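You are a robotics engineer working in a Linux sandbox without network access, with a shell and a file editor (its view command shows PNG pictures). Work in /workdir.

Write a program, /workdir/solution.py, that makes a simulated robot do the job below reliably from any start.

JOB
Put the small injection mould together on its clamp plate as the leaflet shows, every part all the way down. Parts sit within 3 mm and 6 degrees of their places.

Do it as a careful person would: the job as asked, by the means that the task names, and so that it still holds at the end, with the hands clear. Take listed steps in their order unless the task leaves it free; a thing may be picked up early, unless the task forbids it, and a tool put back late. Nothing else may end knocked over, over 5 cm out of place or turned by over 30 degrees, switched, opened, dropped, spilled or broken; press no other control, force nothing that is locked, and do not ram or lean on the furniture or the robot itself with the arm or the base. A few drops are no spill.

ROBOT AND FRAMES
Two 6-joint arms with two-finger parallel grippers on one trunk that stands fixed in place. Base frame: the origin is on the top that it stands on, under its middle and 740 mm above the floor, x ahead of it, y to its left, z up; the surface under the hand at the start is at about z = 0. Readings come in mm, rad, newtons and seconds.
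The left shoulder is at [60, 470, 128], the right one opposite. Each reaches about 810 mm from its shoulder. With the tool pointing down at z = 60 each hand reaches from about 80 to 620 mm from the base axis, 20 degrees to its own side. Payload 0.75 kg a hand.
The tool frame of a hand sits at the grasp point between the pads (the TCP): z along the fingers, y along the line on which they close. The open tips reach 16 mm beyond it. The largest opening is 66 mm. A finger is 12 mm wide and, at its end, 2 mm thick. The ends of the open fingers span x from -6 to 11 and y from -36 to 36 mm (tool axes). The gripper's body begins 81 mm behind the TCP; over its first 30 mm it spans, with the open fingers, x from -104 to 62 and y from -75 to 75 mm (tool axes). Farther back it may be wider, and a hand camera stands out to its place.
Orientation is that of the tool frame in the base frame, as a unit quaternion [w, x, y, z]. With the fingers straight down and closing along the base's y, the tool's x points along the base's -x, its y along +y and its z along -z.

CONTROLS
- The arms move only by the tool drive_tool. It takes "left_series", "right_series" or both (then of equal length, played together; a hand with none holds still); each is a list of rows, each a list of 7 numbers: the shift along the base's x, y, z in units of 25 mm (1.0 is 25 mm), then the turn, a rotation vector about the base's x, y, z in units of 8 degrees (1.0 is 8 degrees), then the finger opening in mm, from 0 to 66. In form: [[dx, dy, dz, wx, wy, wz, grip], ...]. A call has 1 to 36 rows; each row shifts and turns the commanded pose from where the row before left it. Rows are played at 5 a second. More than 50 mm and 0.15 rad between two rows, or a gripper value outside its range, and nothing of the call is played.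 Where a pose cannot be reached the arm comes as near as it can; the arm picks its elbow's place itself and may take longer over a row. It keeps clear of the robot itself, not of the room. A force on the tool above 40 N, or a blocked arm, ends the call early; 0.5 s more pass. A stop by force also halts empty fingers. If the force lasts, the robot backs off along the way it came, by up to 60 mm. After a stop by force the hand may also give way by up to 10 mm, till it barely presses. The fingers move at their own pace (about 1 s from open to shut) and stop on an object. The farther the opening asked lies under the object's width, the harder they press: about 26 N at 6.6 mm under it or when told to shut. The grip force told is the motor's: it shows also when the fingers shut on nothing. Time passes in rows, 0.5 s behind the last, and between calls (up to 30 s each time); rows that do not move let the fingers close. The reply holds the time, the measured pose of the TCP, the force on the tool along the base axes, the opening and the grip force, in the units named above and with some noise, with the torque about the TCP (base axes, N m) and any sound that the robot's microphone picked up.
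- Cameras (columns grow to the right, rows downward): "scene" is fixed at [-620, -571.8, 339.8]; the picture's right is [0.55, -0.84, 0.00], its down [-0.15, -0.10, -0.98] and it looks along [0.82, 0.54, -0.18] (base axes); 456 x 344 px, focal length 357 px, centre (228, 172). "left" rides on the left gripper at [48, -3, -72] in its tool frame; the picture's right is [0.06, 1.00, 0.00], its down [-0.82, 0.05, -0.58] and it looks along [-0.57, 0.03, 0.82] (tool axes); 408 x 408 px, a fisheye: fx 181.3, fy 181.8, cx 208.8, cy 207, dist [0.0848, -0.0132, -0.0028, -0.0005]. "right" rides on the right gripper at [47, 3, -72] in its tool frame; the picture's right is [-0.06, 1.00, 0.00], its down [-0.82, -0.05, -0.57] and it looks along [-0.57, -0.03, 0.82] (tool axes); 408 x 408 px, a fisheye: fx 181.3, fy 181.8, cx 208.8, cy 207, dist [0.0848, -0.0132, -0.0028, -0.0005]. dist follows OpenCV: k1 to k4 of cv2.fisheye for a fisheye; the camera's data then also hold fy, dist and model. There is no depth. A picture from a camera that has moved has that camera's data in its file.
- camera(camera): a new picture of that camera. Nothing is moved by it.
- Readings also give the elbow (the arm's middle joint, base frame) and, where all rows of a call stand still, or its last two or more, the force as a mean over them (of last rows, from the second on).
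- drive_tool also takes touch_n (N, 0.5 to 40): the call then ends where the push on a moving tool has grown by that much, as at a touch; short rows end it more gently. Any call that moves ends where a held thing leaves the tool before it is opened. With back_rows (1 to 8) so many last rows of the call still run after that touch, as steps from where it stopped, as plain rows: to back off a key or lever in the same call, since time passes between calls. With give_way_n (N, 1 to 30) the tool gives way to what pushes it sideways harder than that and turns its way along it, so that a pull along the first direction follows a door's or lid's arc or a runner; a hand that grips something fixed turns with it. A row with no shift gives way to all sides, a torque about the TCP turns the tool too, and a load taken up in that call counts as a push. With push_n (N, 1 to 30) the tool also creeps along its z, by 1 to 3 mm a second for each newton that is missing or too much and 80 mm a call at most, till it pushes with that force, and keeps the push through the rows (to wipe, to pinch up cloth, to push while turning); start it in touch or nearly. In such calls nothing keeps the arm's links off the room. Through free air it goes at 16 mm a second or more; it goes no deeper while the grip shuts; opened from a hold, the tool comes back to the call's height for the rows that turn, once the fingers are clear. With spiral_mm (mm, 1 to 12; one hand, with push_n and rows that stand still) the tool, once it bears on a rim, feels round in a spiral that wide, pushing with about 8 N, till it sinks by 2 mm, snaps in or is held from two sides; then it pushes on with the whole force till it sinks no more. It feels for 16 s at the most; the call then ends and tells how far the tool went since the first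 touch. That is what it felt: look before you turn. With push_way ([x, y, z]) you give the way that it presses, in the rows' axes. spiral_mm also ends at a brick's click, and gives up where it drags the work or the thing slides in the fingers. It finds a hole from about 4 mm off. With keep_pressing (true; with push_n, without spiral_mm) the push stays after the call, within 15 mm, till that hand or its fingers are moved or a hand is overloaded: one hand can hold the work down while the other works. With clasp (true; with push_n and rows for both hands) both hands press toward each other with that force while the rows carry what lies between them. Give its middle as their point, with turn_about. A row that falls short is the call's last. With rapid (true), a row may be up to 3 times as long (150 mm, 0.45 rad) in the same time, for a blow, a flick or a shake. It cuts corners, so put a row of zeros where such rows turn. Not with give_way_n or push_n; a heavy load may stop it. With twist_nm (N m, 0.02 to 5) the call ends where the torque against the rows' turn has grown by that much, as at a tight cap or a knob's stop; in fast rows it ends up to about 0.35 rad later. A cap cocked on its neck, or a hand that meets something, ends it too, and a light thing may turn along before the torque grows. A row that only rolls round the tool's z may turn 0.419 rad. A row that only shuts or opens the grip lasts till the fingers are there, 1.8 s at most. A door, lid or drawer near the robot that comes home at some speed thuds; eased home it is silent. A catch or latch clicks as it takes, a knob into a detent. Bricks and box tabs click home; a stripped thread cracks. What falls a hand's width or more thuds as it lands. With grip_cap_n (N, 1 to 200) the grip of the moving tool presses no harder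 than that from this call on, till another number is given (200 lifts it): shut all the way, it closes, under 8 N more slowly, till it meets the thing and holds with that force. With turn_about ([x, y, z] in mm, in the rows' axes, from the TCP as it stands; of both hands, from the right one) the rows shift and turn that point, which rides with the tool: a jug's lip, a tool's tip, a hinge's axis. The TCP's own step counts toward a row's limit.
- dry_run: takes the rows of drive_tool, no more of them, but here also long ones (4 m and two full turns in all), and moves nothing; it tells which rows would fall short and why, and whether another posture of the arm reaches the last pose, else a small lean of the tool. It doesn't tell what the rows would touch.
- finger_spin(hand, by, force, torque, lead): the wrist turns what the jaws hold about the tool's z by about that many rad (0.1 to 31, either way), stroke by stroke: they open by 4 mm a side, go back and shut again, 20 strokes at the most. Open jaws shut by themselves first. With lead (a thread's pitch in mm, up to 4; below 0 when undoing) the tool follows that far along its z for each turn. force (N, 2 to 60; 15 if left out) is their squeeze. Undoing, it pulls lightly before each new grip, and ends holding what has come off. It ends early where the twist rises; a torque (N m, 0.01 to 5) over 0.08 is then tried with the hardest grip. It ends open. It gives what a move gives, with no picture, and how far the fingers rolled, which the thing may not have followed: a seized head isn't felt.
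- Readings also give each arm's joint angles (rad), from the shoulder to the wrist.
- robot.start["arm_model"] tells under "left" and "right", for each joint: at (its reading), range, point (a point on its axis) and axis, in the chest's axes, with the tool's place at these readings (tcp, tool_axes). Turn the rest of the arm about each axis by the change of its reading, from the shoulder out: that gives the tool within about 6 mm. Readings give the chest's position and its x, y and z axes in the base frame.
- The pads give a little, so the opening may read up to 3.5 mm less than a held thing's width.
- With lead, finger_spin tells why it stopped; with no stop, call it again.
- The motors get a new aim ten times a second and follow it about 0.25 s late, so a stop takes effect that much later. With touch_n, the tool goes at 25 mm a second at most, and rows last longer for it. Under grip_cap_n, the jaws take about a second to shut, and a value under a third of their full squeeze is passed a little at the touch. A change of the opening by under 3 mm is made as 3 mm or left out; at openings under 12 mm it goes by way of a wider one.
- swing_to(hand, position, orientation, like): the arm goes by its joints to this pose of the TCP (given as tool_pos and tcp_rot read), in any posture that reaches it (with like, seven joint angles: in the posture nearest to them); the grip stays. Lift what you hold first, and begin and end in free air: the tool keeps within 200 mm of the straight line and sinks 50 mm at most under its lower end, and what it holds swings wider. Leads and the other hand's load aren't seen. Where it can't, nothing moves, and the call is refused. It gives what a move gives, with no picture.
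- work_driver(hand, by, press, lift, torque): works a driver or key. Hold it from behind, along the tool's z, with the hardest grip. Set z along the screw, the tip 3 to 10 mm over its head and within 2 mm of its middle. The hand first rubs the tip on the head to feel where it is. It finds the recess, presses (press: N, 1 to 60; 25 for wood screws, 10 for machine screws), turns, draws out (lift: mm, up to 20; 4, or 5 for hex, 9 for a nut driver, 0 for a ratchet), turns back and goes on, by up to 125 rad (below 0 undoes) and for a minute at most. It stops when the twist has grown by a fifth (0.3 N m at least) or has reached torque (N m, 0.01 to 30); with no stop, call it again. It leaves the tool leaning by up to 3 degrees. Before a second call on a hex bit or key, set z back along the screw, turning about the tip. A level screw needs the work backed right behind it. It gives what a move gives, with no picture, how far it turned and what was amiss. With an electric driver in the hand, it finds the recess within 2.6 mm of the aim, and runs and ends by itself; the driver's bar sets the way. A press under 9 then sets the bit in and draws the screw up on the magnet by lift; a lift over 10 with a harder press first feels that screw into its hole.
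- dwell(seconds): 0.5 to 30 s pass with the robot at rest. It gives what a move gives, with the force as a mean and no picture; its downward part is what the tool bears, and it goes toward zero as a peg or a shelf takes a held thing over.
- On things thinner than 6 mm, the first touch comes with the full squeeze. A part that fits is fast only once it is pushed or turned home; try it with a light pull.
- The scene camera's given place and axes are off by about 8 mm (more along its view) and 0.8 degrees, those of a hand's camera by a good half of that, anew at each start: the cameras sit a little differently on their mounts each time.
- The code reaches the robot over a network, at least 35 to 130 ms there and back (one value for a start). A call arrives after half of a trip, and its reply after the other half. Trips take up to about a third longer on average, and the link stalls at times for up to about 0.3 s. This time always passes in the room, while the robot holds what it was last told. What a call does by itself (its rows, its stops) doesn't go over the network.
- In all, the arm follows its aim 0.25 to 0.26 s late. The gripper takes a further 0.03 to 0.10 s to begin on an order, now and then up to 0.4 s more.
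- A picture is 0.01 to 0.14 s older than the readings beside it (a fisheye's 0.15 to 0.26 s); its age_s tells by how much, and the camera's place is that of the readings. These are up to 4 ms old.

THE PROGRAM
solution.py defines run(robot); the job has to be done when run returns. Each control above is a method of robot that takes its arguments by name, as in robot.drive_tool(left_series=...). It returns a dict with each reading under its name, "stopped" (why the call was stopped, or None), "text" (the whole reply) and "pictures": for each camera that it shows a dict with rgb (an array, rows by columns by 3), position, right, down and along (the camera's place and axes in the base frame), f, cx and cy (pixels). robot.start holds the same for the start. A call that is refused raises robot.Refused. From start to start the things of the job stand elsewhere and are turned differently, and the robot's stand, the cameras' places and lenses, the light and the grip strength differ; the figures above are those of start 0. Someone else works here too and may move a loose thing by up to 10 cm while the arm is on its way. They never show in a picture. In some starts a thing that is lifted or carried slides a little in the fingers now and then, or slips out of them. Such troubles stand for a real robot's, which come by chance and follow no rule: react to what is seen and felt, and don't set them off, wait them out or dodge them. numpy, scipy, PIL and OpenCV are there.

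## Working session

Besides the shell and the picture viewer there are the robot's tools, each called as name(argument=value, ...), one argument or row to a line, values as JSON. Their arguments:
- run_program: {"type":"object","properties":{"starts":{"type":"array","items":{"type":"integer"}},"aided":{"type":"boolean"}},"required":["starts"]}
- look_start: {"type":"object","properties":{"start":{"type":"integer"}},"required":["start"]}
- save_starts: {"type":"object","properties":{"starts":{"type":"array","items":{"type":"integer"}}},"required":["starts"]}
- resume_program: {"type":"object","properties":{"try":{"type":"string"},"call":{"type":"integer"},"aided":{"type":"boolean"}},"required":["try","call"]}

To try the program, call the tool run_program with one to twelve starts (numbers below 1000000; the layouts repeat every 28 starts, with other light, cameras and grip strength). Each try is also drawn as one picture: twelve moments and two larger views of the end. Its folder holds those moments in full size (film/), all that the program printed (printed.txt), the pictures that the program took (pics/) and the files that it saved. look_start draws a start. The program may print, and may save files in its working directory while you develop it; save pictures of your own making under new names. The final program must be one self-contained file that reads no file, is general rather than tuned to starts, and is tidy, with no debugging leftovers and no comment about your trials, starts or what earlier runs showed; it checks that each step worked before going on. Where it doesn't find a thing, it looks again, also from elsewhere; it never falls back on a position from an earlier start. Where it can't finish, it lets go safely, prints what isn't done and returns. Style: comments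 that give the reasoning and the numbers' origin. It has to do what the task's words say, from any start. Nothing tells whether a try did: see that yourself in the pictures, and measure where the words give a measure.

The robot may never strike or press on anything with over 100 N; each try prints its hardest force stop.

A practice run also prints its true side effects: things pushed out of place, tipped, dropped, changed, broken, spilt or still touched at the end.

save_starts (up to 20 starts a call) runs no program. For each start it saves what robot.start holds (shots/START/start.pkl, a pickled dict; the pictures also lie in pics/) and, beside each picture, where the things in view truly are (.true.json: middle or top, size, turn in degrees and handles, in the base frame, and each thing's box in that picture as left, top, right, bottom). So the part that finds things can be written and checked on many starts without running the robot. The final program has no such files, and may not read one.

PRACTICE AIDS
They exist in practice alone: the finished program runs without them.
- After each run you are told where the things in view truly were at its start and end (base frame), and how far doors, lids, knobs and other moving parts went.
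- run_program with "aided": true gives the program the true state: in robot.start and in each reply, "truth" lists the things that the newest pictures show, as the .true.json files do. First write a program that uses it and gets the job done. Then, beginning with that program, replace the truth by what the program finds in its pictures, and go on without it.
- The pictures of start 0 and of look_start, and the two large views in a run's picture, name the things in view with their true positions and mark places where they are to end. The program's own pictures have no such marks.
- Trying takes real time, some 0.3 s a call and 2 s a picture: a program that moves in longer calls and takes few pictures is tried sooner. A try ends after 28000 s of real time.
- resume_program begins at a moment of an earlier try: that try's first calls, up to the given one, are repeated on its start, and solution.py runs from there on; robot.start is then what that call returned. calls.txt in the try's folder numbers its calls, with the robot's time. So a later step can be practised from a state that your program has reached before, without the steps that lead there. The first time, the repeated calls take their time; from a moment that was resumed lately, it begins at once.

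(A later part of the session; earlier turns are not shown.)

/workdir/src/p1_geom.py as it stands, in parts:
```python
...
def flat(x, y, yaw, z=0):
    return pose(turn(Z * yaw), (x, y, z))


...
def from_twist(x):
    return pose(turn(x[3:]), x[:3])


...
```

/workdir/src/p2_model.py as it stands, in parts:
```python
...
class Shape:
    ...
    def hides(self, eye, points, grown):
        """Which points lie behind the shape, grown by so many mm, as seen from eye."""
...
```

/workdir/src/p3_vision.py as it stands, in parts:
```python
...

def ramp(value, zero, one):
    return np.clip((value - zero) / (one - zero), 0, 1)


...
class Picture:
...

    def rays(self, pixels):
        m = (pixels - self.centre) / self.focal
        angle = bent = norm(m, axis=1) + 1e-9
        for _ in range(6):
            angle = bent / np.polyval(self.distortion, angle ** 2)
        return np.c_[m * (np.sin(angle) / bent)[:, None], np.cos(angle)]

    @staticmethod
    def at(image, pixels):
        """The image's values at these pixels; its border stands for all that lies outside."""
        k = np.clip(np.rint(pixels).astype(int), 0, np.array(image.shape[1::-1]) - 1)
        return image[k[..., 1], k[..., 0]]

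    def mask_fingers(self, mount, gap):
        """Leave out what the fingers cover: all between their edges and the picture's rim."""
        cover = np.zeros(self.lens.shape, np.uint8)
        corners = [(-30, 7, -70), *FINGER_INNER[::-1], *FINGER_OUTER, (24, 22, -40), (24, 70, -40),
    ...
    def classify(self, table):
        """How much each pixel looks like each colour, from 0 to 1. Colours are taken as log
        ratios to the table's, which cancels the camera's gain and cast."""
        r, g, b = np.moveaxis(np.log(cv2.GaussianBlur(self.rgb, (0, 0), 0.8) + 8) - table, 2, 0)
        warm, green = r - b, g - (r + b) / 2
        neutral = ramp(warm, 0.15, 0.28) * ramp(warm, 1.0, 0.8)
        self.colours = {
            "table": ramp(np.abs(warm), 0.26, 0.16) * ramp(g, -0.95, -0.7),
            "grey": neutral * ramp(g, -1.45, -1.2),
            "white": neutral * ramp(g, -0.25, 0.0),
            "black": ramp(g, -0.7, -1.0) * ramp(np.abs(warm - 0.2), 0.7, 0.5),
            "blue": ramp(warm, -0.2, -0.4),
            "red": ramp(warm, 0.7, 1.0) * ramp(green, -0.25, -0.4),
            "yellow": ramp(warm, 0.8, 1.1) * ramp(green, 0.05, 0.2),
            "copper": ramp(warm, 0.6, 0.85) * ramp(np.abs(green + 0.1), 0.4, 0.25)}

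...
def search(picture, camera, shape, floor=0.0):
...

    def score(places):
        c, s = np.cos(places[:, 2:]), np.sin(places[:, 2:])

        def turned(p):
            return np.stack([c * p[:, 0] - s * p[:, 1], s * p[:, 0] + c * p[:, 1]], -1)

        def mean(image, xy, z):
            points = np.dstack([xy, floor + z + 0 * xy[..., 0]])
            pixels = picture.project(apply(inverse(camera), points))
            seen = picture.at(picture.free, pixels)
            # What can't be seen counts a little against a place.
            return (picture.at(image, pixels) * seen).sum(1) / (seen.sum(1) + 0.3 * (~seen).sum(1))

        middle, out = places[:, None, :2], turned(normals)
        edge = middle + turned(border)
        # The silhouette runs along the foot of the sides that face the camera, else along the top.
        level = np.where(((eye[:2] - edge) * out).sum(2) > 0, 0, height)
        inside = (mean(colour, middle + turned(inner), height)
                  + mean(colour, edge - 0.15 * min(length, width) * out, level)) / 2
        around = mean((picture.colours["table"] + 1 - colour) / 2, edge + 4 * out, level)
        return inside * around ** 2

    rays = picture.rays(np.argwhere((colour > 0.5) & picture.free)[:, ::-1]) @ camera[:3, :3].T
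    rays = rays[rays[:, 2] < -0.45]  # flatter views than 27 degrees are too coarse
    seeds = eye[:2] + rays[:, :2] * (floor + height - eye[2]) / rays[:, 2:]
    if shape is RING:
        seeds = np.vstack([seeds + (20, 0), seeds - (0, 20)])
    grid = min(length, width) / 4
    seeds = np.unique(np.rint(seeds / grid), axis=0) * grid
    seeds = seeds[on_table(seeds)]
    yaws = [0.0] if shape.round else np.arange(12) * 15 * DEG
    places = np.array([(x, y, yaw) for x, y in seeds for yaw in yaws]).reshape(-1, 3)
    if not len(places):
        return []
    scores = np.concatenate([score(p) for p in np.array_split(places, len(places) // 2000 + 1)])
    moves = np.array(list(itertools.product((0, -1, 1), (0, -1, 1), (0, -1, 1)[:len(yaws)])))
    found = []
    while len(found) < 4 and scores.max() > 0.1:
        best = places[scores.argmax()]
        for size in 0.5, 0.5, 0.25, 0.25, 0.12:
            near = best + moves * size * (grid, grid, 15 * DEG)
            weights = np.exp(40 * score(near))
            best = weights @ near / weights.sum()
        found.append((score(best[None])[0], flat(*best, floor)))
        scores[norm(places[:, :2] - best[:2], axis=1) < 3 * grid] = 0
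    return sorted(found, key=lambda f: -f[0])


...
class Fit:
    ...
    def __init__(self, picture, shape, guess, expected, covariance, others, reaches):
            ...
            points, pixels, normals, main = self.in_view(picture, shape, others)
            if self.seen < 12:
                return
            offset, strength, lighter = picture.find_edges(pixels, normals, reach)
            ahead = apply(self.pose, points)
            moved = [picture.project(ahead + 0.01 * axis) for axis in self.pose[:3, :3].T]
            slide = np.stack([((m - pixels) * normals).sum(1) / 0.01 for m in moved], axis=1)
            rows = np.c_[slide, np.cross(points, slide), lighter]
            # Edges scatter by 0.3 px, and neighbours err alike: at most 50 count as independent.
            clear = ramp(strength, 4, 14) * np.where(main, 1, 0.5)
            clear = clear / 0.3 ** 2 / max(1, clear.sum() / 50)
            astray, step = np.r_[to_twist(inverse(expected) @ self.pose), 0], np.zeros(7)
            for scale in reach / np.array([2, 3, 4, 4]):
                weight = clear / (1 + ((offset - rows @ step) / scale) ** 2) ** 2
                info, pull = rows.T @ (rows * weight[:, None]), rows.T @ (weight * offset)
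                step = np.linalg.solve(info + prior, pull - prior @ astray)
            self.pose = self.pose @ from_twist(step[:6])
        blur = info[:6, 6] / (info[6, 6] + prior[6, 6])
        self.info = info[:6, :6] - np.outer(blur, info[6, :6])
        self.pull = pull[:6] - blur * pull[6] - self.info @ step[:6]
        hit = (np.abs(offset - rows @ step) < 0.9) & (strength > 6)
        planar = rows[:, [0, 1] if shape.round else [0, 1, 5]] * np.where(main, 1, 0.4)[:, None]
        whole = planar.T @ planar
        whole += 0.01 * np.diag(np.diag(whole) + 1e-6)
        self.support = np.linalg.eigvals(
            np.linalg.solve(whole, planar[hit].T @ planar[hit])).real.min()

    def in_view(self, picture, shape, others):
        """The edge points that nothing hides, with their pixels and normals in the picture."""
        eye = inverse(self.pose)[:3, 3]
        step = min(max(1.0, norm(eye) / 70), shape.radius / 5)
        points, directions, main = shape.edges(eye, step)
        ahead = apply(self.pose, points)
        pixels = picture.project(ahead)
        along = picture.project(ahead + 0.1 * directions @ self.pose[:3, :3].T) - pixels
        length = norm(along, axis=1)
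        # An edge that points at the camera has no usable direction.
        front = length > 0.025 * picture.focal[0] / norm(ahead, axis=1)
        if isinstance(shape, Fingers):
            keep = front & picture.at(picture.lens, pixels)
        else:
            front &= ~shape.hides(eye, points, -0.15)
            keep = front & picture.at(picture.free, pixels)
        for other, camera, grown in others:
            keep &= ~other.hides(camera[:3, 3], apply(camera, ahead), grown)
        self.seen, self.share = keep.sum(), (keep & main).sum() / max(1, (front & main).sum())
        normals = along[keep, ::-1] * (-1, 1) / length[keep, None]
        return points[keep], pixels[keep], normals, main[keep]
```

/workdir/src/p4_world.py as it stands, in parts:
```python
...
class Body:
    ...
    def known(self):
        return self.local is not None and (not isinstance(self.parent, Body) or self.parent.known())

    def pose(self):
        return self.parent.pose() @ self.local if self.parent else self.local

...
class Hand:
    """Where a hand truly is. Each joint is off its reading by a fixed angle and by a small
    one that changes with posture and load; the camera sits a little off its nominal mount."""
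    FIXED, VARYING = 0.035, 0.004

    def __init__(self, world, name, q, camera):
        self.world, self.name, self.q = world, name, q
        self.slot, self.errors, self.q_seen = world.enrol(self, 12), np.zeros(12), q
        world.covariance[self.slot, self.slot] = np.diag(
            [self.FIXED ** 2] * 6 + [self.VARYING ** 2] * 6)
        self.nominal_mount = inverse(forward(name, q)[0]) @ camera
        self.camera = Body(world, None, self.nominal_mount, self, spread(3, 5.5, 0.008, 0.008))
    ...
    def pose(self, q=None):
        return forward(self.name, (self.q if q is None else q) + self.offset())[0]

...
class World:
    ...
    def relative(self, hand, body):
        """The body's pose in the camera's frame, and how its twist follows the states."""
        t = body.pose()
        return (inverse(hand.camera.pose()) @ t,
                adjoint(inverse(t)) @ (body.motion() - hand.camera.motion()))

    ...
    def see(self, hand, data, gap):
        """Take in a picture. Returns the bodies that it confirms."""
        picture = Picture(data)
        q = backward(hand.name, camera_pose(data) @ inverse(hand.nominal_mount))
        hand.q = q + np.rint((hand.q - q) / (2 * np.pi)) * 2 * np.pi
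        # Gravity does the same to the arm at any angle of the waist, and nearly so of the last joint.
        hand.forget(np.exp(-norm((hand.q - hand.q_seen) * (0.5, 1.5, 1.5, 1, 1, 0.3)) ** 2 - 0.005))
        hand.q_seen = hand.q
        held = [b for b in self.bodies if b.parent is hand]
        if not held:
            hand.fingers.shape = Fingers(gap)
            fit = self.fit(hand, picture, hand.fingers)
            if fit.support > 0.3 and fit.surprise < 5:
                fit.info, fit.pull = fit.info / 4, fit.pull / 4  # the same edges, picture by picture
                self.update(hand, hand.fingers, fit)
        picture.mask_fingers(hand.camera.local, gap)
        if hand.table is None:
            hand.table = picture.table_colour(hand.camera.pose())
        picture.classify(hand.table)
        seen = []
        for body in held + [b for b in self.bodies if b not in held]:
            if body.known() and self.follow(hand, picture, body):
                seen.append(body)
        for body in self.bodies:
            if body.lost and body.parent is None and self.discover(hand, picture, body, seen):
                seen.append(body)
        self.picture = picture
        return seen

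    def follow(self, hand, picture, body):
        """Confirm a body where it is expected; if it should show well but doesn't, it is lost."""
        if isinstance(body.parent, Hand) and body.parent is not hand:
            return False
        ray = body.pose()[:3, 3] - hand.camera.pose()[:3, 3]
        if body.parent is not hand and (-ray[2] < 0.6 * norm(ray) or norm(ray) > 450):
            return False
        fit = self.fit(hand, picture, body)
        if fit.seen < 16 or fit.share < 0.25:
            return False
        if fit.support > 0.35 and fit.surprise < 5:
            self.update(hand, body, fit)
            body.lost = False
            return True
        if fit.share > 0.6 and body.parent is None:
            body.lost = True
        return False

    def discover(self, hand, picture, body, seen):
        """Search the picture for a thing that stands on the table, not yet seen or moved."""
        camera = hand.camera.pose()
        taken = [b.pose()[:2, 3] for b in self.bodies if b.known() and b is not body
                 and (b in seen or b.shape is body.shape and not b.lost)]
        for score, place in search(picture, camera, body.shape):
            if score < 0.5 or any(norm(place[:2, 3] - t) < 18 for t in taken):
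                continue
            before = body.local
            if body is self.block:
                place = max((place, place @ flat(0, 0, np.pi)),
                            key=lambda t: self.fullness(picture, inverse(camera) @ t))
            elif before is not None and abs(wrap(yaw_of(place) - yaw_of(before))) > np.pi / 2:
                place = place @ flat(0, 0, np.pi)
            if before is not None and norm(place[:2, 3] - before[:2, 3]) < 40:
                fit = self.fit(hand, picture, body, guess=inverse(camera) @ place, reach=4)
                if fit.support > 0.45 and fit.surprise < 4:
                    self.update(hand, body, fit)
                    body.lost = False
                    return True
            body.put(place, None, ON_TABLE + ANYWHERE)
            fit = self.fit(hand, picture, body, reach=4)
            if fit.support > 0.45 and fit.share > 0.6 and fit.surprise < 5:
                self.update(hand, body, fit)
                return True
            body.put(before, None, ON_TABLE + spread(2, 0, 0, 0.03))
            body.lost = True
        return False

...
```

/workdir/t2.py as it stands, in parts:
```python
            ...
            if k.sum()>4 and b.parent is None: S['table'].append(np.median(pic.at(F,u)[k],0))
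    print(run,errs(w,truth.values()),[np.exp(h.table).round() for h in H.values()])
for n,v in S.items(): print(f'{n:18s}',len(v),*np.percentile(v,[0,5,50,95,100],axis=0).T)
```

View /workdir/v/a.png

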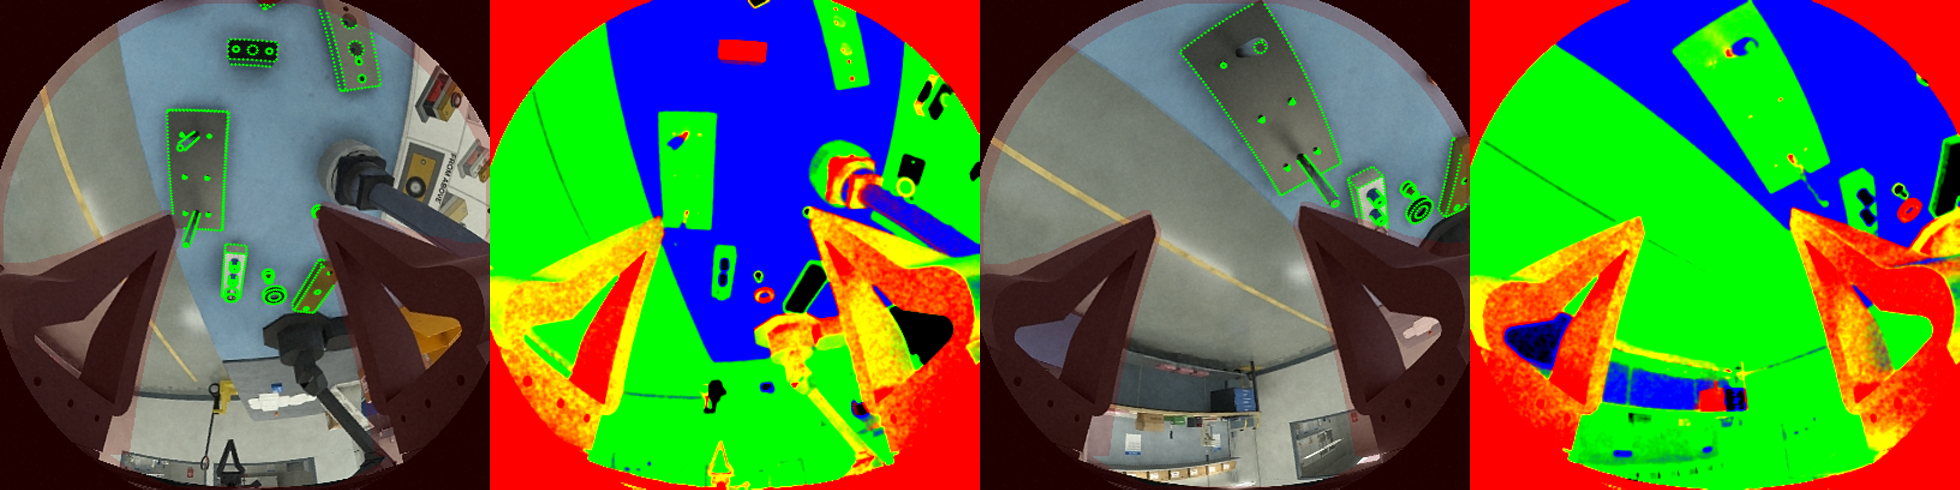

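```bash
cd /workdir; python - <<'E'
s=open('src/p3_vision.py').read()
s=s.replace("    def score(places):","    def score(places, margin):")
s=s.replace("""                  + mean(colour, edge - 0.15 * min(length, width) * out, level)) / 2
        around = mean((picture.colours["table"] + 1 - colour) / 2, edge + 4 * out, level)""","""                  + mean(colour, edge - margin * out, level)) / 2
        around = mean((picture.colours["table"] + 1 - colour) / 2, edge + (margin + 1) * out, level)""")
s=s.replace("grid = min(length, width) / 4","grid = min(12, width / 4, length / 4)")
s=s.replace("np.arange(12) * 15 * DEG","np.arange(18) * 10 * DEG")
s=s.replace("scores = np.concatenate([score(p) for p in np.array_split(places, len(places) // 2000 + 1)])","scores = np.concatenate([score(p, 0.7 * grid)\n                             for p in np.array_split(places, len(places) // 2000 + 1)])")
s=s.replace("""        for size in 0.5, 0.5, 0.25, 0.25, 0.12:
            near = best + moves * size * (grid, grid, 15 * DEG)
            weights = np.exp(40 * score(near))
            best = weights @ near / weights.sum()
        found.append((score(best[None])[0], flat(*best, floor)))
        scores[norm(places[:, :2] - best[:2], axis=1) < 3 * grid] = 0""","""        scores[norm(places[:, :2] - best[:2], axis=1) < 0.75 * min(length, width)] = 0
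        for size in 0.7, 0.5, 0.35, 0.25, 0.15, 0.1:
            near = best + moves * size * (grid, grid, 10 * DEG)
            weights = np.exp(40 * score(near, max(2, size * grid)))
            best = weights @ near / weights.sum()
        found.append((score(best[None], 3)[0], flat(*best, floor)))""")
s=s.replace('"table": ramp(np.abs(warm), 0.26, 0.16)','"table": ramp(np.abs(warm), 0.26, 0.14)')
s=s.replace('''"black": ramp(g, -0.7, -1.0) * ramp(np.abs(warm - 0.2), 0.7, 0.5),''','''"black": ramp(g, -0.65, -0.95) * ramp(np.abs(warm - 0.25), 0.5, 0.3),''')
s=s.replace('''"copper": ramp(warm, 0.6, 0.85) * ramp(np.abs(green + 0.1), 0.4, 0.25)}''','''"copper": ramp(warm, 0.5, 0.75) * ramp(np.abs(green + 0.08), 0.3, 0.18)}''')
s=s.replace("neutral = ramp(warm, 0.15, 0.28) * ramp(warm, 1.0, 0.8)","neutral = ramp(warm, 0.15, 0.28) * ramp(warm, 0.85, 0.65)")
s=s.replace("ramp(g, -1.45, -1.2)","ramp(g, -1.35, -1.1)")
open('src/p3_vision.py','w').write(s)
E
time python t2.py 009_start{28,29,30,31,33,36,37,39} 005_start0 006_start0 007_start0 | head -11 | cut -c1-260
```

```text
009_start28 clamp  -2,1,-0; parts  -3,-1,1; core p -4,1,0; cavity -1,0,-0; ejecto -3,1,1; locati -1,-1; spacer -4,1,0; spacer -3,1,0; core i -3,0; core i -2,0; return -3,-1; return -2,-0; sprue  -3,-0 [array([127., 149., 156.], dtype=float32), array([117., 135
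009_start29 clamp ! 6,-27,1; parts  15,5,1; core p ??; cavity 14,3,1; ejecto ??; locati 14,5; spacer! 19,11,1; spacer! 21,-11,1; core i 15,4; core i 16,11; return 16,5; return 13,6; sprue  15,6 [array([121., 154., 172.], dtype=float32), array([115., 144., 159.
009_start30 clamp  -2,9,-2; parts  4,-2,-1; core p -6,12,-2; cavity 3,2,-2; ejecto -10,9,-2; locati 6,0; spacer! -11,8,-2; spacer -8,6,-1; core i! -1,15; core i 3,0; return 2,-2; return 3,-2; sprue  4,-2 [array([107., 133., 148.], dtype=float32), array([117., 
009_start31 clamp  0,2,1; parts  3,1,1; core p -2,4,1; cavity 5,4,1; ejecto -2,2,0; locati 5,2; spacer -3,1,1; spacer -1,-0,1; core i 2,3; core i 3,2; return 4,1; return 5,1; sprue  3,-0 [array([135., 164., 176.], dtype=float32), array([124., 158., 176.], dtyp
009_start33 clamp  4,-0,1; parts  6,-2,1; core p 2,2,1; cavity 8,0,1; ejecto 2,0,1; locati 8,-2; spacer 3,-2,1; spacer 4,-1,0; core i 7,-1; core i 7,-1; return 5,-1; return 5,-0; sprue  7,-2 [array([125., 148., 163.], dtype=float32), array([151., 179., 195.], 
009_start36 clamp  7,1,-0; parts  4,3,179; core p 9,-2,-1; cavity 5,-0,-1; ejecto! 8,0,-0; locati 4,1; spacer 8,3,-1; spacer 8,4,-1; core i 6,1; core i 4,2; return 12,-43; return 6,-4; sprue  -9,77 [array([111., 138., 153.], dtype=float32), array([115., 136., 
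009_start37 clamp  9,-3,-1; parts  11,0,0; core p 13,-4,-1; cavity 11,1,0; ejecto 11,-2,-1; locati 7,-4; spacer 12,-1,-0; spacer 10,-2,-0; core i 8,-3; core i 8,-4; return 10,-0; return 10,-0; sprue  11,0 [array([106., 136., 149.], dtype=float32), array([131.,
009_start39 clamp  -11,-3,2; parts  -19,-1,2; core p -2,-10,2; cavity -6,6,-1; ejecto -3,-5,2; locati -5,5; spacer -4,1,3; spacer -9,2,2; core i -6,4; core i! -9,6; return -17,-2; return -19,1; sprue  -22,-1 [array([135., 156., 160.], dtype=float32), array([14
005_start0 clamp  -4,2,-0; parts  -4,1,0; core p -5,-2,-3; cavity -3,2,-0; ejecto -1,-0,-1; locati -3,1; spacer -5,2,0; spacer -4,2,-0; core i -4,2; core i -3,1; return -4,1; return -4,2; sprue  -5,2 [array([101., 125., 135.], dtype=float32), array([125., 148.
006_start0 clamp  -18,-2,-2; parts  -23,3,-1; core p -9,-3,-2; cavity -24,-4,-2; ejecto -10,-0,-1; locati -26,-0; spacer -15,3,-2; spacer -10,4,-2; core i -22,2; core i -25,1; return -22,3; return -23,4; sprue  -26,4 [array([ 90., 111., 120.], dtype=float32)]
007_start0 clamp  3,-1,-1; parts  0,0,-0; core p 8,-1,-1; cavity -0,-3,-1; ejecto 7,1,-0; locati -1,-1; spacer 3,2,-1; spacer ??; core i 1,0; core i -0,-0; return 1,-1; return 0,1; sprue  -0,1 [array([125., 151., 164.], dtype=float32)]
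real	0m44.298s
user	0m42.798s
sys	0m1.563s
```

```bash
cd /workdir; python - <<'E'
s=open('src/p3_vision.py').read()
s=s.replace("rays = rays[rays[:, 2] < -0.45]  # flatter views than 27 degrees are too coarse","rays = rays[rays[:, 2] < -STEEP]")
s=s.replace("def ramp(","STEEP = 0.72  # things are measured only within 44 degrees of straight down (its cosine)\n\n\ndef ramp(",1)
open('src/p3_vision.py','w').write(s)
s=open('src/p4_world.py').read()
s=s.replace("FIXED, VARYING = 0.035, 0.004","FIXED, VARYING = np.array([0.5, 0.7, 0.8, 2.5, 2.5, 2.5]) * DEG, 0.004")
s=s.replace("""np.diag(
            [self.FIXED ** 2] * 6 + [self.VARYING ** 2] * 6)""","np.diag(np.r_[self.FIXED, [self.VARYING] * 6] ** 2)")
s=s.replace("(-ray[2] < 0.6 * norm(ray) or norm(ray) > 450)","-ray[2] < STEEP * norm(ray)")
s=s.replace("""        taken = [b.pose()[:2, 3] for b in self.bodies if b.known() and b is not body
                 and (b in seen or b.shape is body.shape and not b.lost)]""","""        taken = [b for b in self.bodies if b.known() and b is not body
                 and (b in seen or b.shape is body.shape and not b.lost)]""")
s=s.replace("any(norm(place[:2, 3] - t) < 18 for t in taken)","any(norm(place[:2, 3] - b.pose()[:2, 3]) < (20 if b in seen else 35)\n                                  for b in taken)")
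open('src/p4_world.py','w').write(s)
E
sed -i 's/,\[np.exp(h.table).round() for h in H.values()\])/,*[h.errors[:6]\/DEG for h in H.values()])/' t2.py
time python t2.py 009_start{28,29,30,31,33,36,37,39} 005_start0 006_start0 007_start0 | head -11 | cut -c1-330
```

```text
009_start28 clamp  -2,1,-0; parts  -2,-0,0; core p -4,1,0; cavity -1,1,-0; ejecto -3,1,1; locati -1,-0; spacer -3,1,0; spacer -3,1,0; core i -2,1; core i -2,1; return -3,-0; return -1,0; sprue  -3,1 [-0.01 -0.19  0.12  1.39  0.66 -1.53] [ 0.03 -0.2  -0.78  0.16  0.75 -1.09]
009_start29 clamp  3,1,-0; parts  6,12,-0; core p 2,1,0; cavity 6,12,-0; ejecto 2,1,-0; locati 7,12; spacer 2,1,1; spacer 3,1,0; core i 6,11; core i 5,20; return 5,12; return 6,13; sprue  7,13 [ 0.33 -0.6   0.83  0.87 -0.84 -0.12] [-0.37 -0.14  0.5   2.67 -2.04  1.63]
009_start30 clamp  1,9,-1; parts  9,8,-2; core p -3,10,-2; cavity! 7,12,-2; ejecto -6,8,-1; locati! 7,-1; spacer! -3,6,-1; spacer -4,6,-1; core i 7,1; core i 4,10; return 5,7; return 8,8; sprue  9,8 [-0.42  1.04 -2.11 -0.11  0.47 -0.46] [-0.97  1.14 -1.12  2.25  1.69 -0.39]
009_start31 clamp  -1,1,1; parts  1,0,1; core p -3,3,1; cavity 3,2,1; ejecto -4,1,0; locati 3,1; spacer -4,-0,1; spacer -3,-1,1; core i 1,1; core i 1,2; return 2,0; return 3,0; sprue  1,-1 [ 1.14 -0.98  0.12 -2.11  1.15 -1.85] [-0.84  0.35 -0.89  4.66 -0.25 -0.58]
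009_start33 clamp  15,-9,-0; parts  13,-8,-0; core p -1,4,-0; cavity 14,-10,0; ejecto -2,4,0; locati 12,-9; spacer -2,4,-0; spacer -2,5,-0; core i 14,-9; core i 14,-8; return 13,-7; return 13,-7; sprue  13,-10 [ 0.93 -1.64  1.53 -2.94 -0.4   3.05] [-0.91 -0.84  0.39 -0.55 -1.92 -0.85]
009_start36 clamp  5,0,-0; parts  1,1,179; core p 7,-1,-1; cavity 3,-1,-1; ejecto 7,2,-0; locati 2,-1; spacer 6,1,-1; spacer 5,3,-1; core i 3,0; core i 2,1; return 10,-44; return 3,-6; sprue  -12,75 [ 0.29 -0.73  0.14 -1.8  -2.07  3.91] [-0.53  0.33 -0.69  0.68  0.9   1.08]
009_start37 clamp  6,-6,-1; parts  4,-6,-0; core p 11,-7,-1; cavity 4,-8,-1; ejecto 9,-5,-1; locati 2,-7; spacer 10,-3,-0; spacer 8,-4,-0; core i 5,-6; core i 3,-7; return 5,-5; return 3,-6; sprue  3,-6 [ 0.39 -0.45  0.12 -4.78 -4.78 -3.21] [-0.04 -0.09  0.01 -2.16  0.44  3.27]
009_start39 clamp  -10,-3,3; parts  -22,1,4; core p! -7,-7,3; cavity ??; ejecto 1,-4,3; locati -21,8; spacer -8,5,3; spacer -0,4,4; core i! -24,7; core i -20,7; return -20,-0; return -21,1; sprue  -24,1 [-0.08 -0.77 -0.28 -1.87  3.31 -1.13] [ 1.16 -1.26  0.71  2.52 -1.37 -1.48]
005_start0 clamp  -3,2,-0; parts  -3,1,0; core p -3,-2,-3; cavity -3,2,-0; ejecto 0,0,-1; locati -2,1; spacer -3,3,-0; spacer ??; core i -3,2; core i -3,2; return -3,2; return -2,3; sprue  -3,2 [-0.38 -0.16  0.08  1.79  1.01 -1.77] [ 0.16 -0.12 -0.71  0.59  0.95 -1.14]
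006_start0 clamp  -2,2,-0; parts  -1,1,1; core p -3,3,0; cavity -1,2,-0; ejecto -3,2,1; locati ??; spacer -2,2,-0; spacer -1,2,-0; core i -2,2; core i -1,2; return -2,1; return -1,2; sprue  -1,2 [-0.24 -0.21 -0.05  1.67  1.18 -1.87]
007_start0 clamp  -2,0,-1; parts  -2,-0,0; core p ??; cavity -3,-1,-0; ejecto ??; locati -3,-0; spacer ??; spacer ??; core i -2,0; core i -3,0; return -2,-1; return -2,1; sprue  -3,1 [ 0.02 -0.51 -0.32  0.32  0.73 -0.78]
real	0m35.946s
user	0m34.955s
sys	0m0.782s
```

```bash
cd /workdir; rm -f v/a.png; python t1.py 009_start39 -v 2>&1 | sed 's/np.float64//g' | cut -c1-200 | head -75
```

```text
     fingers            seen 140 share 1.00 sup 0.87 sur 2.0 
   search clamp plate [((0.41), [114.0, -17.0]), ((0.31), [200.0, 78.0]), ((0.3), [100.0, 403.0]), ((0.28), [171.0, 142.0])]
   search parts block [((0.77), [183.0, 114.0]), ((0.4), [181.0, 93.0]), ((0.28), [185.0, 179.0]), ((0.25), [181.0, 146.0])]
     parts block        seen  96 share 0.97 sup 0.83 sur 3.2 4
   search core plate [((0.4), [128.0, 134.0]), ((0.37), [95.0, -0.0]), ((0.28), [121.0, 199.0]), ((0.25), [11.0, 397.0])]
   search cavity plate [((0.54), [-46.0, 230.0]), ((0.39), [-60.0, 251.0]), ((0.26), [-23.0, 194.0])]
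     cavity plate       seen 136 share 0.95 sup 0.94 sur 5.4 4
   search ejector pin plate []
   search locating ring [((0.98), [108.0, 317.0])]
     locating ring      seen  57 share 1.00 sup 0.99 sur 3.1 4
   search spacer block [((0.38), [114.0, 337.0]), ((0.38), [115.0, 321.0]), ((0.38), [105.0, 317.0]), ((0.37), [97.0, 333.0])]
   search spacer block [((0.38), [114.0, 337.0]), ((0.38), [115.0, 321.0]), ((0.38), [105.0, 317.0]), ((0.37), [97.0, 333.0])]
   search core insert [((0.63), [-14.0, 123.0]), ((0.61), [113.0, 252.0]), ((0.46), [-13.0, 128.0])]
     core insert        seen  89 share 1.00 sup 0.54 sur 0.4 4
   search core insert [((0.62), [117.0, 252.0]), ((0.51), [-15.0, 124.0]), ((0.47), [-15.0, 127.0])]
     core insert        seen  74 share 1.00 sup 0.74 sur 2.6 4
l0 0.6s ['parts ', 'locati', 'core i', 'core i'] [ 0.03 -0.39 -0.93 -4.7   5.19 -0.74  0.01 -0.04 -0.08 -0.04  0.04 -0.01] [-2.58  2.43 -0.04  0.19  0.48  0.18]
     fingers            seen 140 share 1.00 sup 0.77 sur 1.5 
     parts block        seen  62 share 0.97 sup 0.55 sur 2.7 
     core insert        seen  90 share 1.00 sup 0.59 sur 7.4 
     core insert        seen  90 share 1.00 sup 0.62 sur 4.6 
     return spring      seen  50 share 0.79 sup 0.61 sur 1.8 
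     return spring      seen  50 share 0.82 sup 0.65 sur 0.7 
     sprue bush         seen  42 share 1.00 sup 0.99 sur 9.0 
   search clamp plate [((0.96), [93.0, -55.0]), ((0.39), [130.0, 166.0]), ((0.34), [75.0, 22.0]), ((0.26), [112.0, -114.0])]
     clamp plate        seen 300 share 1.00 sup 0.58 sur 6.6 4
   search core plate [((0.5), [153.0, 124.0]), ((0.33), [157.0, 171.0]), ((0.32), [110.0, 9.0]), ((0.31), [83.0, -130.0])]
   search cavity plate [((0.46), [-11.0, 199.0]), ((0.42), [-36.0, 238.0])]
   search ejector pin plate []
   search spacer block [((0.92), [225.0, -87.0]), ((0.49), [208.0, -76.0]), ((0.41), [213.0, -84.0]), ((0.38), [243.0, -78.0])]
     spacer block       seen  90 share 1.00 sup 0.70 sur 4.8 4
   search spacer block [((0.94), [237.0, -87.0]), ((0.48), [223.0, -66.0]), ((0.45), [253.0, -74.0]), ((0.43), [250.0, -90.0])]
   search core insert [((0.98), [135.0, 255.0]), ((0.76), [12.0, 124.0]), ((0.53), [135.0, 251.0])]
     core insert        seen  89 share 1.00 sup 0.62 sur 9.5 4
     core insert        seen  89 share 1.00 sup 0.62 sur 1.7 4
l1 0.6s ['parts ', 'core i', 'return', 'return', 'spacer', 'core i'] [ 0.31 -0.22 -1.4  -2.92  4.38 -2.46  0.   -0.1  -0.09  0.26 -0.07 -0.06] [-2.84  2.28  0.23  0.18  0.64  0.2 ]
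     fingers            seen 140 share 1.00 sup 0.85 sur 1.1 
     parts block        seen  47 share 0.38 sup 0.43 sur 5.0 
     spacer block       seen  60 share 0.62 sup 0.17 sur 4.4 
     return spring      seen  41 share 0.39 sup 0.39 sur 5.8 
   search clamp plate [((0.49), [107.0, -78.0]), ((0.28), [166.0, -119.0])]
   search core plate [((0.26), [143.0, -96.0])]
   search cavity plate []
   search ejector pin plate []
   search spacer block [((0.47), [233.0, -90.0]), ((0.32), [232.0, -105.0]), ((0.31), [247.0, -78.0]), ((0.3), [218.0, -108.0])]
   search spacer block [((0.47), [233.0, -90.0]), ((0.32), [232.0, -105.0]), ((0.31), [247.0, -78.0]), ((0.3), [218.0, -108.0])]
l2 0.4s ['parts '] [ 0.24 -0.37 -1.48 -1.83  4.11 -1.65 -0.02 -0.29 -0.21  0.31 -0.13 -0.01] [-2.8   2.19  0.06  0.04  0.61  0.17]
     fingers            seen 140 share 1.00 sup 0.86 sur 1.2 
     parts block        seen 140 share 0.98 sup 0.35 sur 5.5 
     locating ring      seen  83 share 0.85 sup 0.77 sur 4.8 
     core insert        seen  73 share 1.00 sup 0.85 sur 4.3 
     return spring      seen 105 share 1.00 sup 0.48 sur 2.3 
     return spring      seen 105 share 1.00 sup 0.56 sur 2.2 
     sprue bush         seen  49 share 0.88 sup 0.81 sur 1.9 
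   search clamp plate [((0.31), [147.0, 97.0]), ((0.31), [98.0, 27.0]), ((0.3), [190.0, 152.0])]
   search parts block [((0.71), [168.0, 128.0]), ((0.47), [169.0, 155.0]), ((0.34), [165.0, 107.0]), ((0.31), [172.0, 190.0])]
   search core plate [((0.5), [174.0, 114.0]), ((0.31), [169.0, 164.0]), ((0.27), [122.0, 42.0])]
   search cavity plate [((0.66), [-12.0, 230.0]), ((0.33), [15.0, 191.0]), ((0.31), [-26.0, 250.0])]
     cavity plate       seen 170 share 0.84 sup 0.99 sur 6.1 4
   search ejector pin plate []
   search spacer block [((0.45), [140.0, 308.0]), ((0.43), [125.0, 307.0]), ((0.38), [128.0, 318.0]), ((0.3), [141.0, 296.0])]
   search spacer block [((0.45), [140.0, 308.0]), ((0.43), [125.0, 307.0]), ((0.38), [128.0, 318.0]), ((0.3), [141.0, 296.0])]
l3 0.3s ['locati', 'core i', 'return', 'return', 'sprue '] [ 0.17 -0.38 -0.84 -1.94  3.17 -1.81 -0.38  0.22  0.43 -0.2  -0.28  0.12] [-2.9   2.25  0.08  0.09  0.67  0.18]
     fingers            seen 140 share 1.00 sup 0.09 sur 3.5 
     spacer block       seen  34 share 0.48 sup 0.84 sur 4.3 
   search clamp plate [((0.89), [102.0, -63.0]), ((0.46), [-14.0, -274.0]), ((0.41), [87.0, -11.0])]
     clamp plate        seen 289 share 1.00 sup 0.90 sur 1.7 4
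   search parts block [((0.25), [-106.0, -294.0])]
   search core plate [((0.95), [-0.0, -293.0]), ((0.41), [12.0, -246.0]), ((0.4), [92.0, -136.0]), ((0.4), [-11.0, -332.0])]
     core plate         seen 179 share 1.00 sup 0.99 sur 4.5 4
   search cavity plate []
   search ejector pin plate [((0.9), [117.0, -256.0]), ((0.39), [104.0, -231.0]), ((0.28), [131.0, -288.0])]
     ejector pin plate  seen 134 share 1.00 sup 0.90 sur 1.8 4
   search spacer block [((0.79), [229.0, -235.0]), ((0.4), [211.0, -243.0]), ((0.39), [241.0, -231.0]), ((0.33), [210.0, -229.0])]
     spacer block       seen  96 share 1.00 sup 0.74 sur 0.7 4
```

View /workdir/v/a.png

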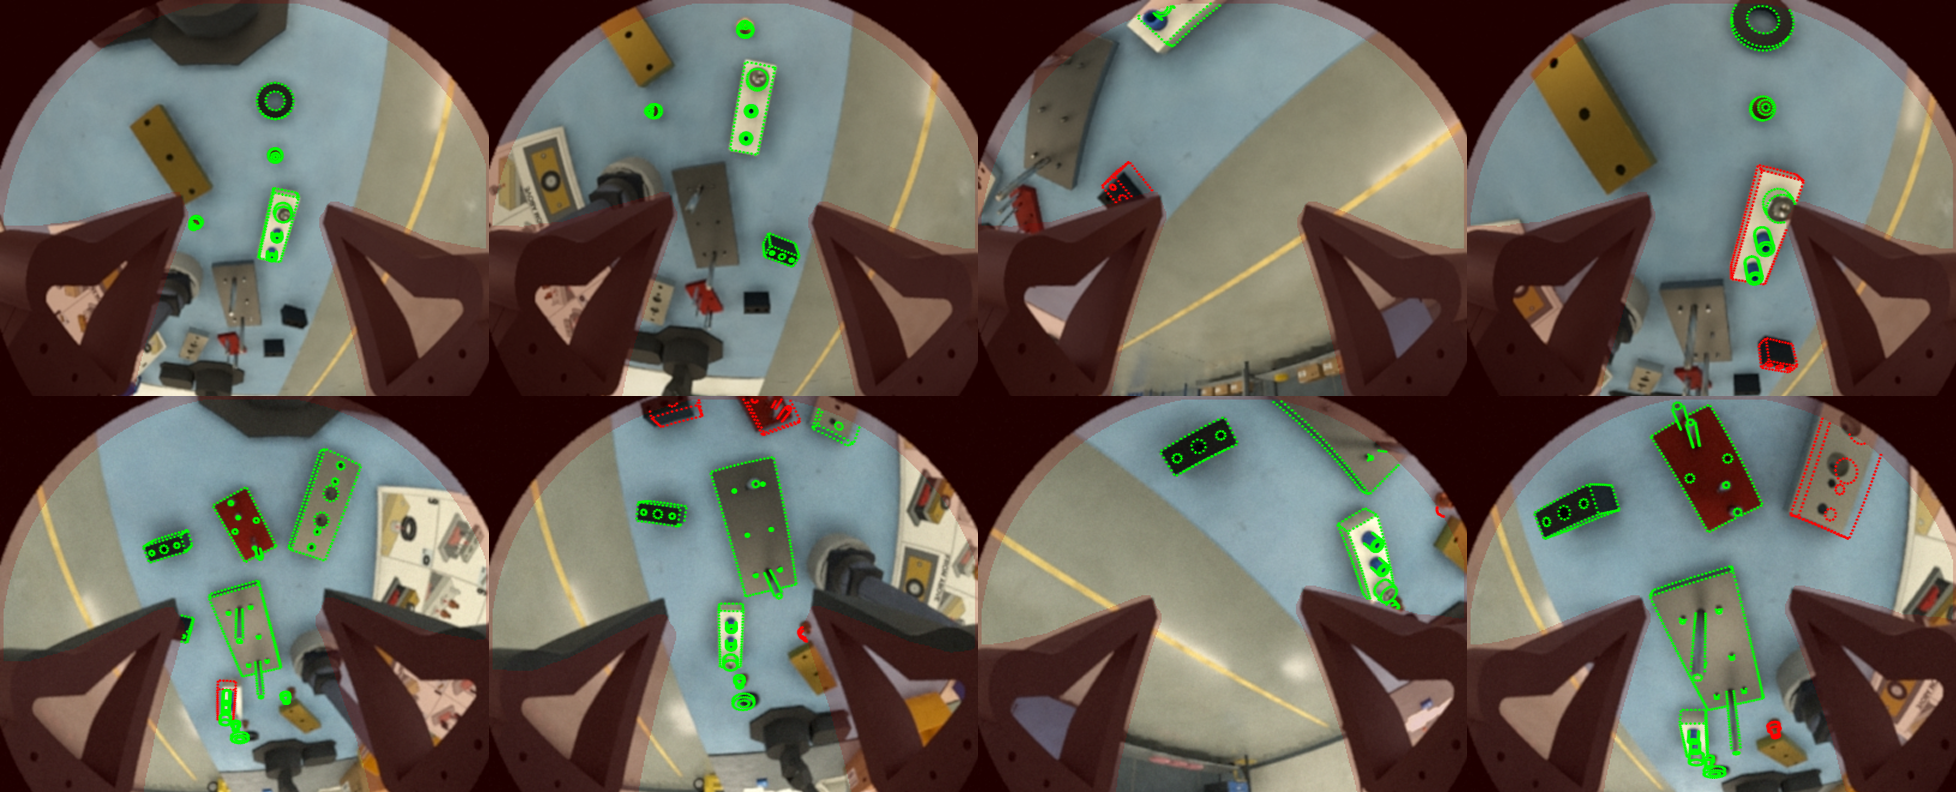

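```bash
cd /workdir; python - <<'E'
s=open('src/p3_vision.py').read()
s=s.replace("""            # Edges scatter by 0.3 px, and neighbours err alike: at most 50 count as independent.
            clear = ramp(strength, 4, 14) * np.where(main, 1, 0.5)
            clear = clear / 0.3 ** 2 / max(1, clear.sum() / 50)""","""            # Edges scatter by 0.3 px, and neighbours err alike: one in eight is independent.
            clear = ramp(strength, 4, 14) * np.where(main, 1, 0.5) / 8 / 0.3 ** 2""")
s=s.replace("step = min(max(1.0, norm(eye) / 70), shape.radius / 5)","step = min(max(1.0, norm(eye) / 70), shape.radius / 4)")
old=s[s.index("        self.seen, self.share = keep.sum()"):]
new='''        self.seen, self.share = keep.sum(), (keep & main).sum() / max(1, (front & main).sum())
        normals = along[keep, ::-1] * (-1, 1) / length[keep, None]
        points, pixels, main = points[keep], pixels[keep], main[keep]
        if self.seen and not isinstance(shape, Fingers):
            # Blur merges edges that run within 3.5 px of each other: only a silhouette counts there.
            apart = pixels[None] - pixels[:, None]
            across = np.abs((apart * normals[:, None]).sum(2))
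            crowded = ((across > 0.2) & (across < 3.5) & (np.abs(normals @ normals.T) > 0.9)
                       & ((apart ** 2).sum(2) - across ** 2 < 2.0) & (main[None] >= main[:, None]))
            beside = [shape.hides(eye, eye + 999 * picture.rays(pixels + s * normals) @ self.pose[:3, :3], 0)
                      for s in (-0.5, 0.5)]
            keep = ~crowded.any(1) | (beside[0] != beside[1])
            points, pixels, normals, main = points[keep], pixels[keep], normals[keep], main[keep]
            self.seen = keep.sum()
        return points, pixels, normals, main

'''
s=s.replace(old,new)
open('src/p3_vision.py','w').write(s)
s=open('src/p4_world.py').read()
s=s.replace("""            fit = self.fit(hand, picture, hand.fingers)
""","""            fit = self.fit(hand, picture, hand.fingers)
            if hand.table is None or fit.support < 0.3:
                fit = self.fit_widely(hand, picture, hand.fingers, 0.0, 30)
""")
s=s.replace("""    @staticmethod
    def may_hide""",'''    def fit_widely(self, hand, picture, body, slack, tries):
        """The best supported of many fits that begin at poses drawn from what is to be expected."""
        expected, rows = self.relative(hand, body)
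        doubt = rows @ self.covariance @ rows.T + slack
        draws = np.random.default_rng(0).multivariate_normal(np.zeros(6), doubt, tries)
        fits = [self.fit(hand, picture, body, slack, expected @ from_twist(1.3 * x), 5) for x in draws]
        return max(fits, key=lambda fit: fit.support * fit.seen ** 0.25)

    @staticmethod
    def may_hide''')
s=s.replace("fit.info, fit.pull = fit.info / 4, fit.pull / 4","fit.info, fit.pull = fit.info / 2, fit.pull / 2")
open('src/p4_world.py','w').write(s)
E
time python t2.py 009_start{28,29,30,31,33,36,37,39} 005_start0 006_start0 007_start0 | head -11 | cut -c1-330
```

```text
009_start28 clamp  -4,1,0; parts  -4,-1,1; core p -7,2,1; cavity -3,1,0; ejecto -6,1,1; locati -2,-1; spacer -6,0,1; spacer -6,0,0; core i -4,0; core i -3,0; return -4,-1; return -3,-1; sprue  -4,-0 [ 0.41  0.23  0.99  1.96 -0.55 -1.15] [ 0.25 -0.38 -0.57  0.16  0.7  -1.05]
009_start29 clamp  2,-3,-0; parts  10,4,-0; core p 3,-1,-0; cavity 10,5,-1; ejecto 3,-2,-1; locati 11,5; spacer 3,-2,0; spacer! 3,-3,0; core i 10,4; core i 11,11; return 10,5; return 10,5; sprue  11,5 [ 0.8  -0.08 -0.33  0.8  -0.63  0.43] [-0.41 -0.49  0.31  2.29 -0.91  2.04]
009_start30 clamp  -10,0,1; parts ! 3,-10,-1; core p -9,-1,1; cavity 1,-4,-2; ejecto -8,-0,1; locati 2,-10; spacer -9,1,1; spacer -8,2,1; core i -13,2; core i! 1,-7; return 0,-9; return 1,-9; sprue  3,-9 [-0.81  0.24 -0.88 -0.95 -1.74 -0.57] [-0.15 -0.37 -0.01  1.86  2.69 -1.62]
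009_start31 clamp  -1,-3,1; parts  3,0,1; core p -4,1,1; cavity 5,4,1; ejecto -4,-1,1; locati 5,2; spacer -5,-2,1; spacer -3,-3,1; core i 2,-3; core i 1,-5; return 3,-0; return 4,0; sprue  4,-1 [ 0.83 -0.41 -0.79 -1.9   1.93 -2.3 ] [-0.88 -0.13 -0.44  4.46 -0.5  -1.07]
009_start33 clamp  18,-6,-1; parts  16,-5,-0; core p -11,13,-4; cavity 16,-8,-0; ejecto -11,18,-3; locati 13,-6; spacer -23,33,-3; spacer -15,22,-2; core i -36,33; core i 16,-5; return 16,-5; return 16,-4; sprue  15,-5 [-0.82 -1.9   1.28 -3.1   2.69  4.22] [-1.07 -0.41 -0.01 -0.6  -2.13 -0.7 ]
009_start36 clamp  2,-0,-0; parts  -1,-1,180; core p ??; cavity 1,-2,-1; ejecto 2,5,-0; locati -0,-2; spacer 1,3,-0; spacer -0,4,-1; core i 1,-2; core i -0,-1; return 8,-47; return 1,-9; sprue  -15,73 [ 0.21 -1.08  0.13 -2.06 -1.43  3.5 ] [-0.53 -0.27 -0.12  0.93  0.84  0.9 ]
009_start37 clamp  7,-6,-1; parts  4,-5,-1; core p 11,-7,-1; cavity 4,-8,-1; ejecto 10,-4,-1; locati 2,-7; spacer 10,-3,-0; spacer 8,-4,-1; core i 5,-6; core i 4,-7; return 5,-5; return 4,-5; sprue  3,-5 [ 0.4  -0.4  -0.06 -4.73 -4.49 -3.25] [-0.13  0.01 -0.22 -2.12  0.58  3.12]
009_start39 clamp  5,-8,1; parts  2,6,1; core p 8,-8,1; cavity -0,2,1; ejecto 8,-5,1; locati -2,6; spacer 9,-6,2; spacer 9,-1,2; core i -0,5; core i 1,2; return 3,5; return 2,5; sprue  1,5 [ 1.37 -0.49 -0.04 -0.26  2.03 -0.41] [-0.9  -1.53 -1.01  1.67  0.79 -2.79]
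005_start0 clamp  -3,2,-0; parts  -3,1,0; core p -3,-2,-3; cavity -2,1,-0; ejecto -0,-0,-2; locati -2,0; spacer -3,2,-1; spacer ??; core i -3,2; core i -3,1; return -3,1; return -3,2; sprue  -3,2 [-0.38 -0.07 -0.06  1.81  1.05 -1.76] [ 0.18 -0.2  -0.61  0.51  0.92 -1.05]
006_start0 clamp  -1,2,-0; parts  -0,0,1; core p -3,3,0; cavity -0,2,-0; ejecto -2,2,1; locati ??; spacer -2,1,-0; spacer -0,1,-0; core i -1,1; core i -1,1; return -1,1; return 0,1; sprue  -0,1 [-0.2  -0.09 -0.26  1.69  1.32 -1.86]
007_start0 clamp  -2,1,-0; parts  -3,-0,0; core p ??; cavity -2,-0,-0; ejecto ??; locati -2,-0; spacer ??; spacer ??; core i -3,1; core i -3,1; return -2,-1; return -2,1; sprue  -3,1 [-0.01 -0.41 -0.44  0.44  0.73 -0.99]
real	0m45.592s
user	0m44.369s
sys	0m0.696s
```

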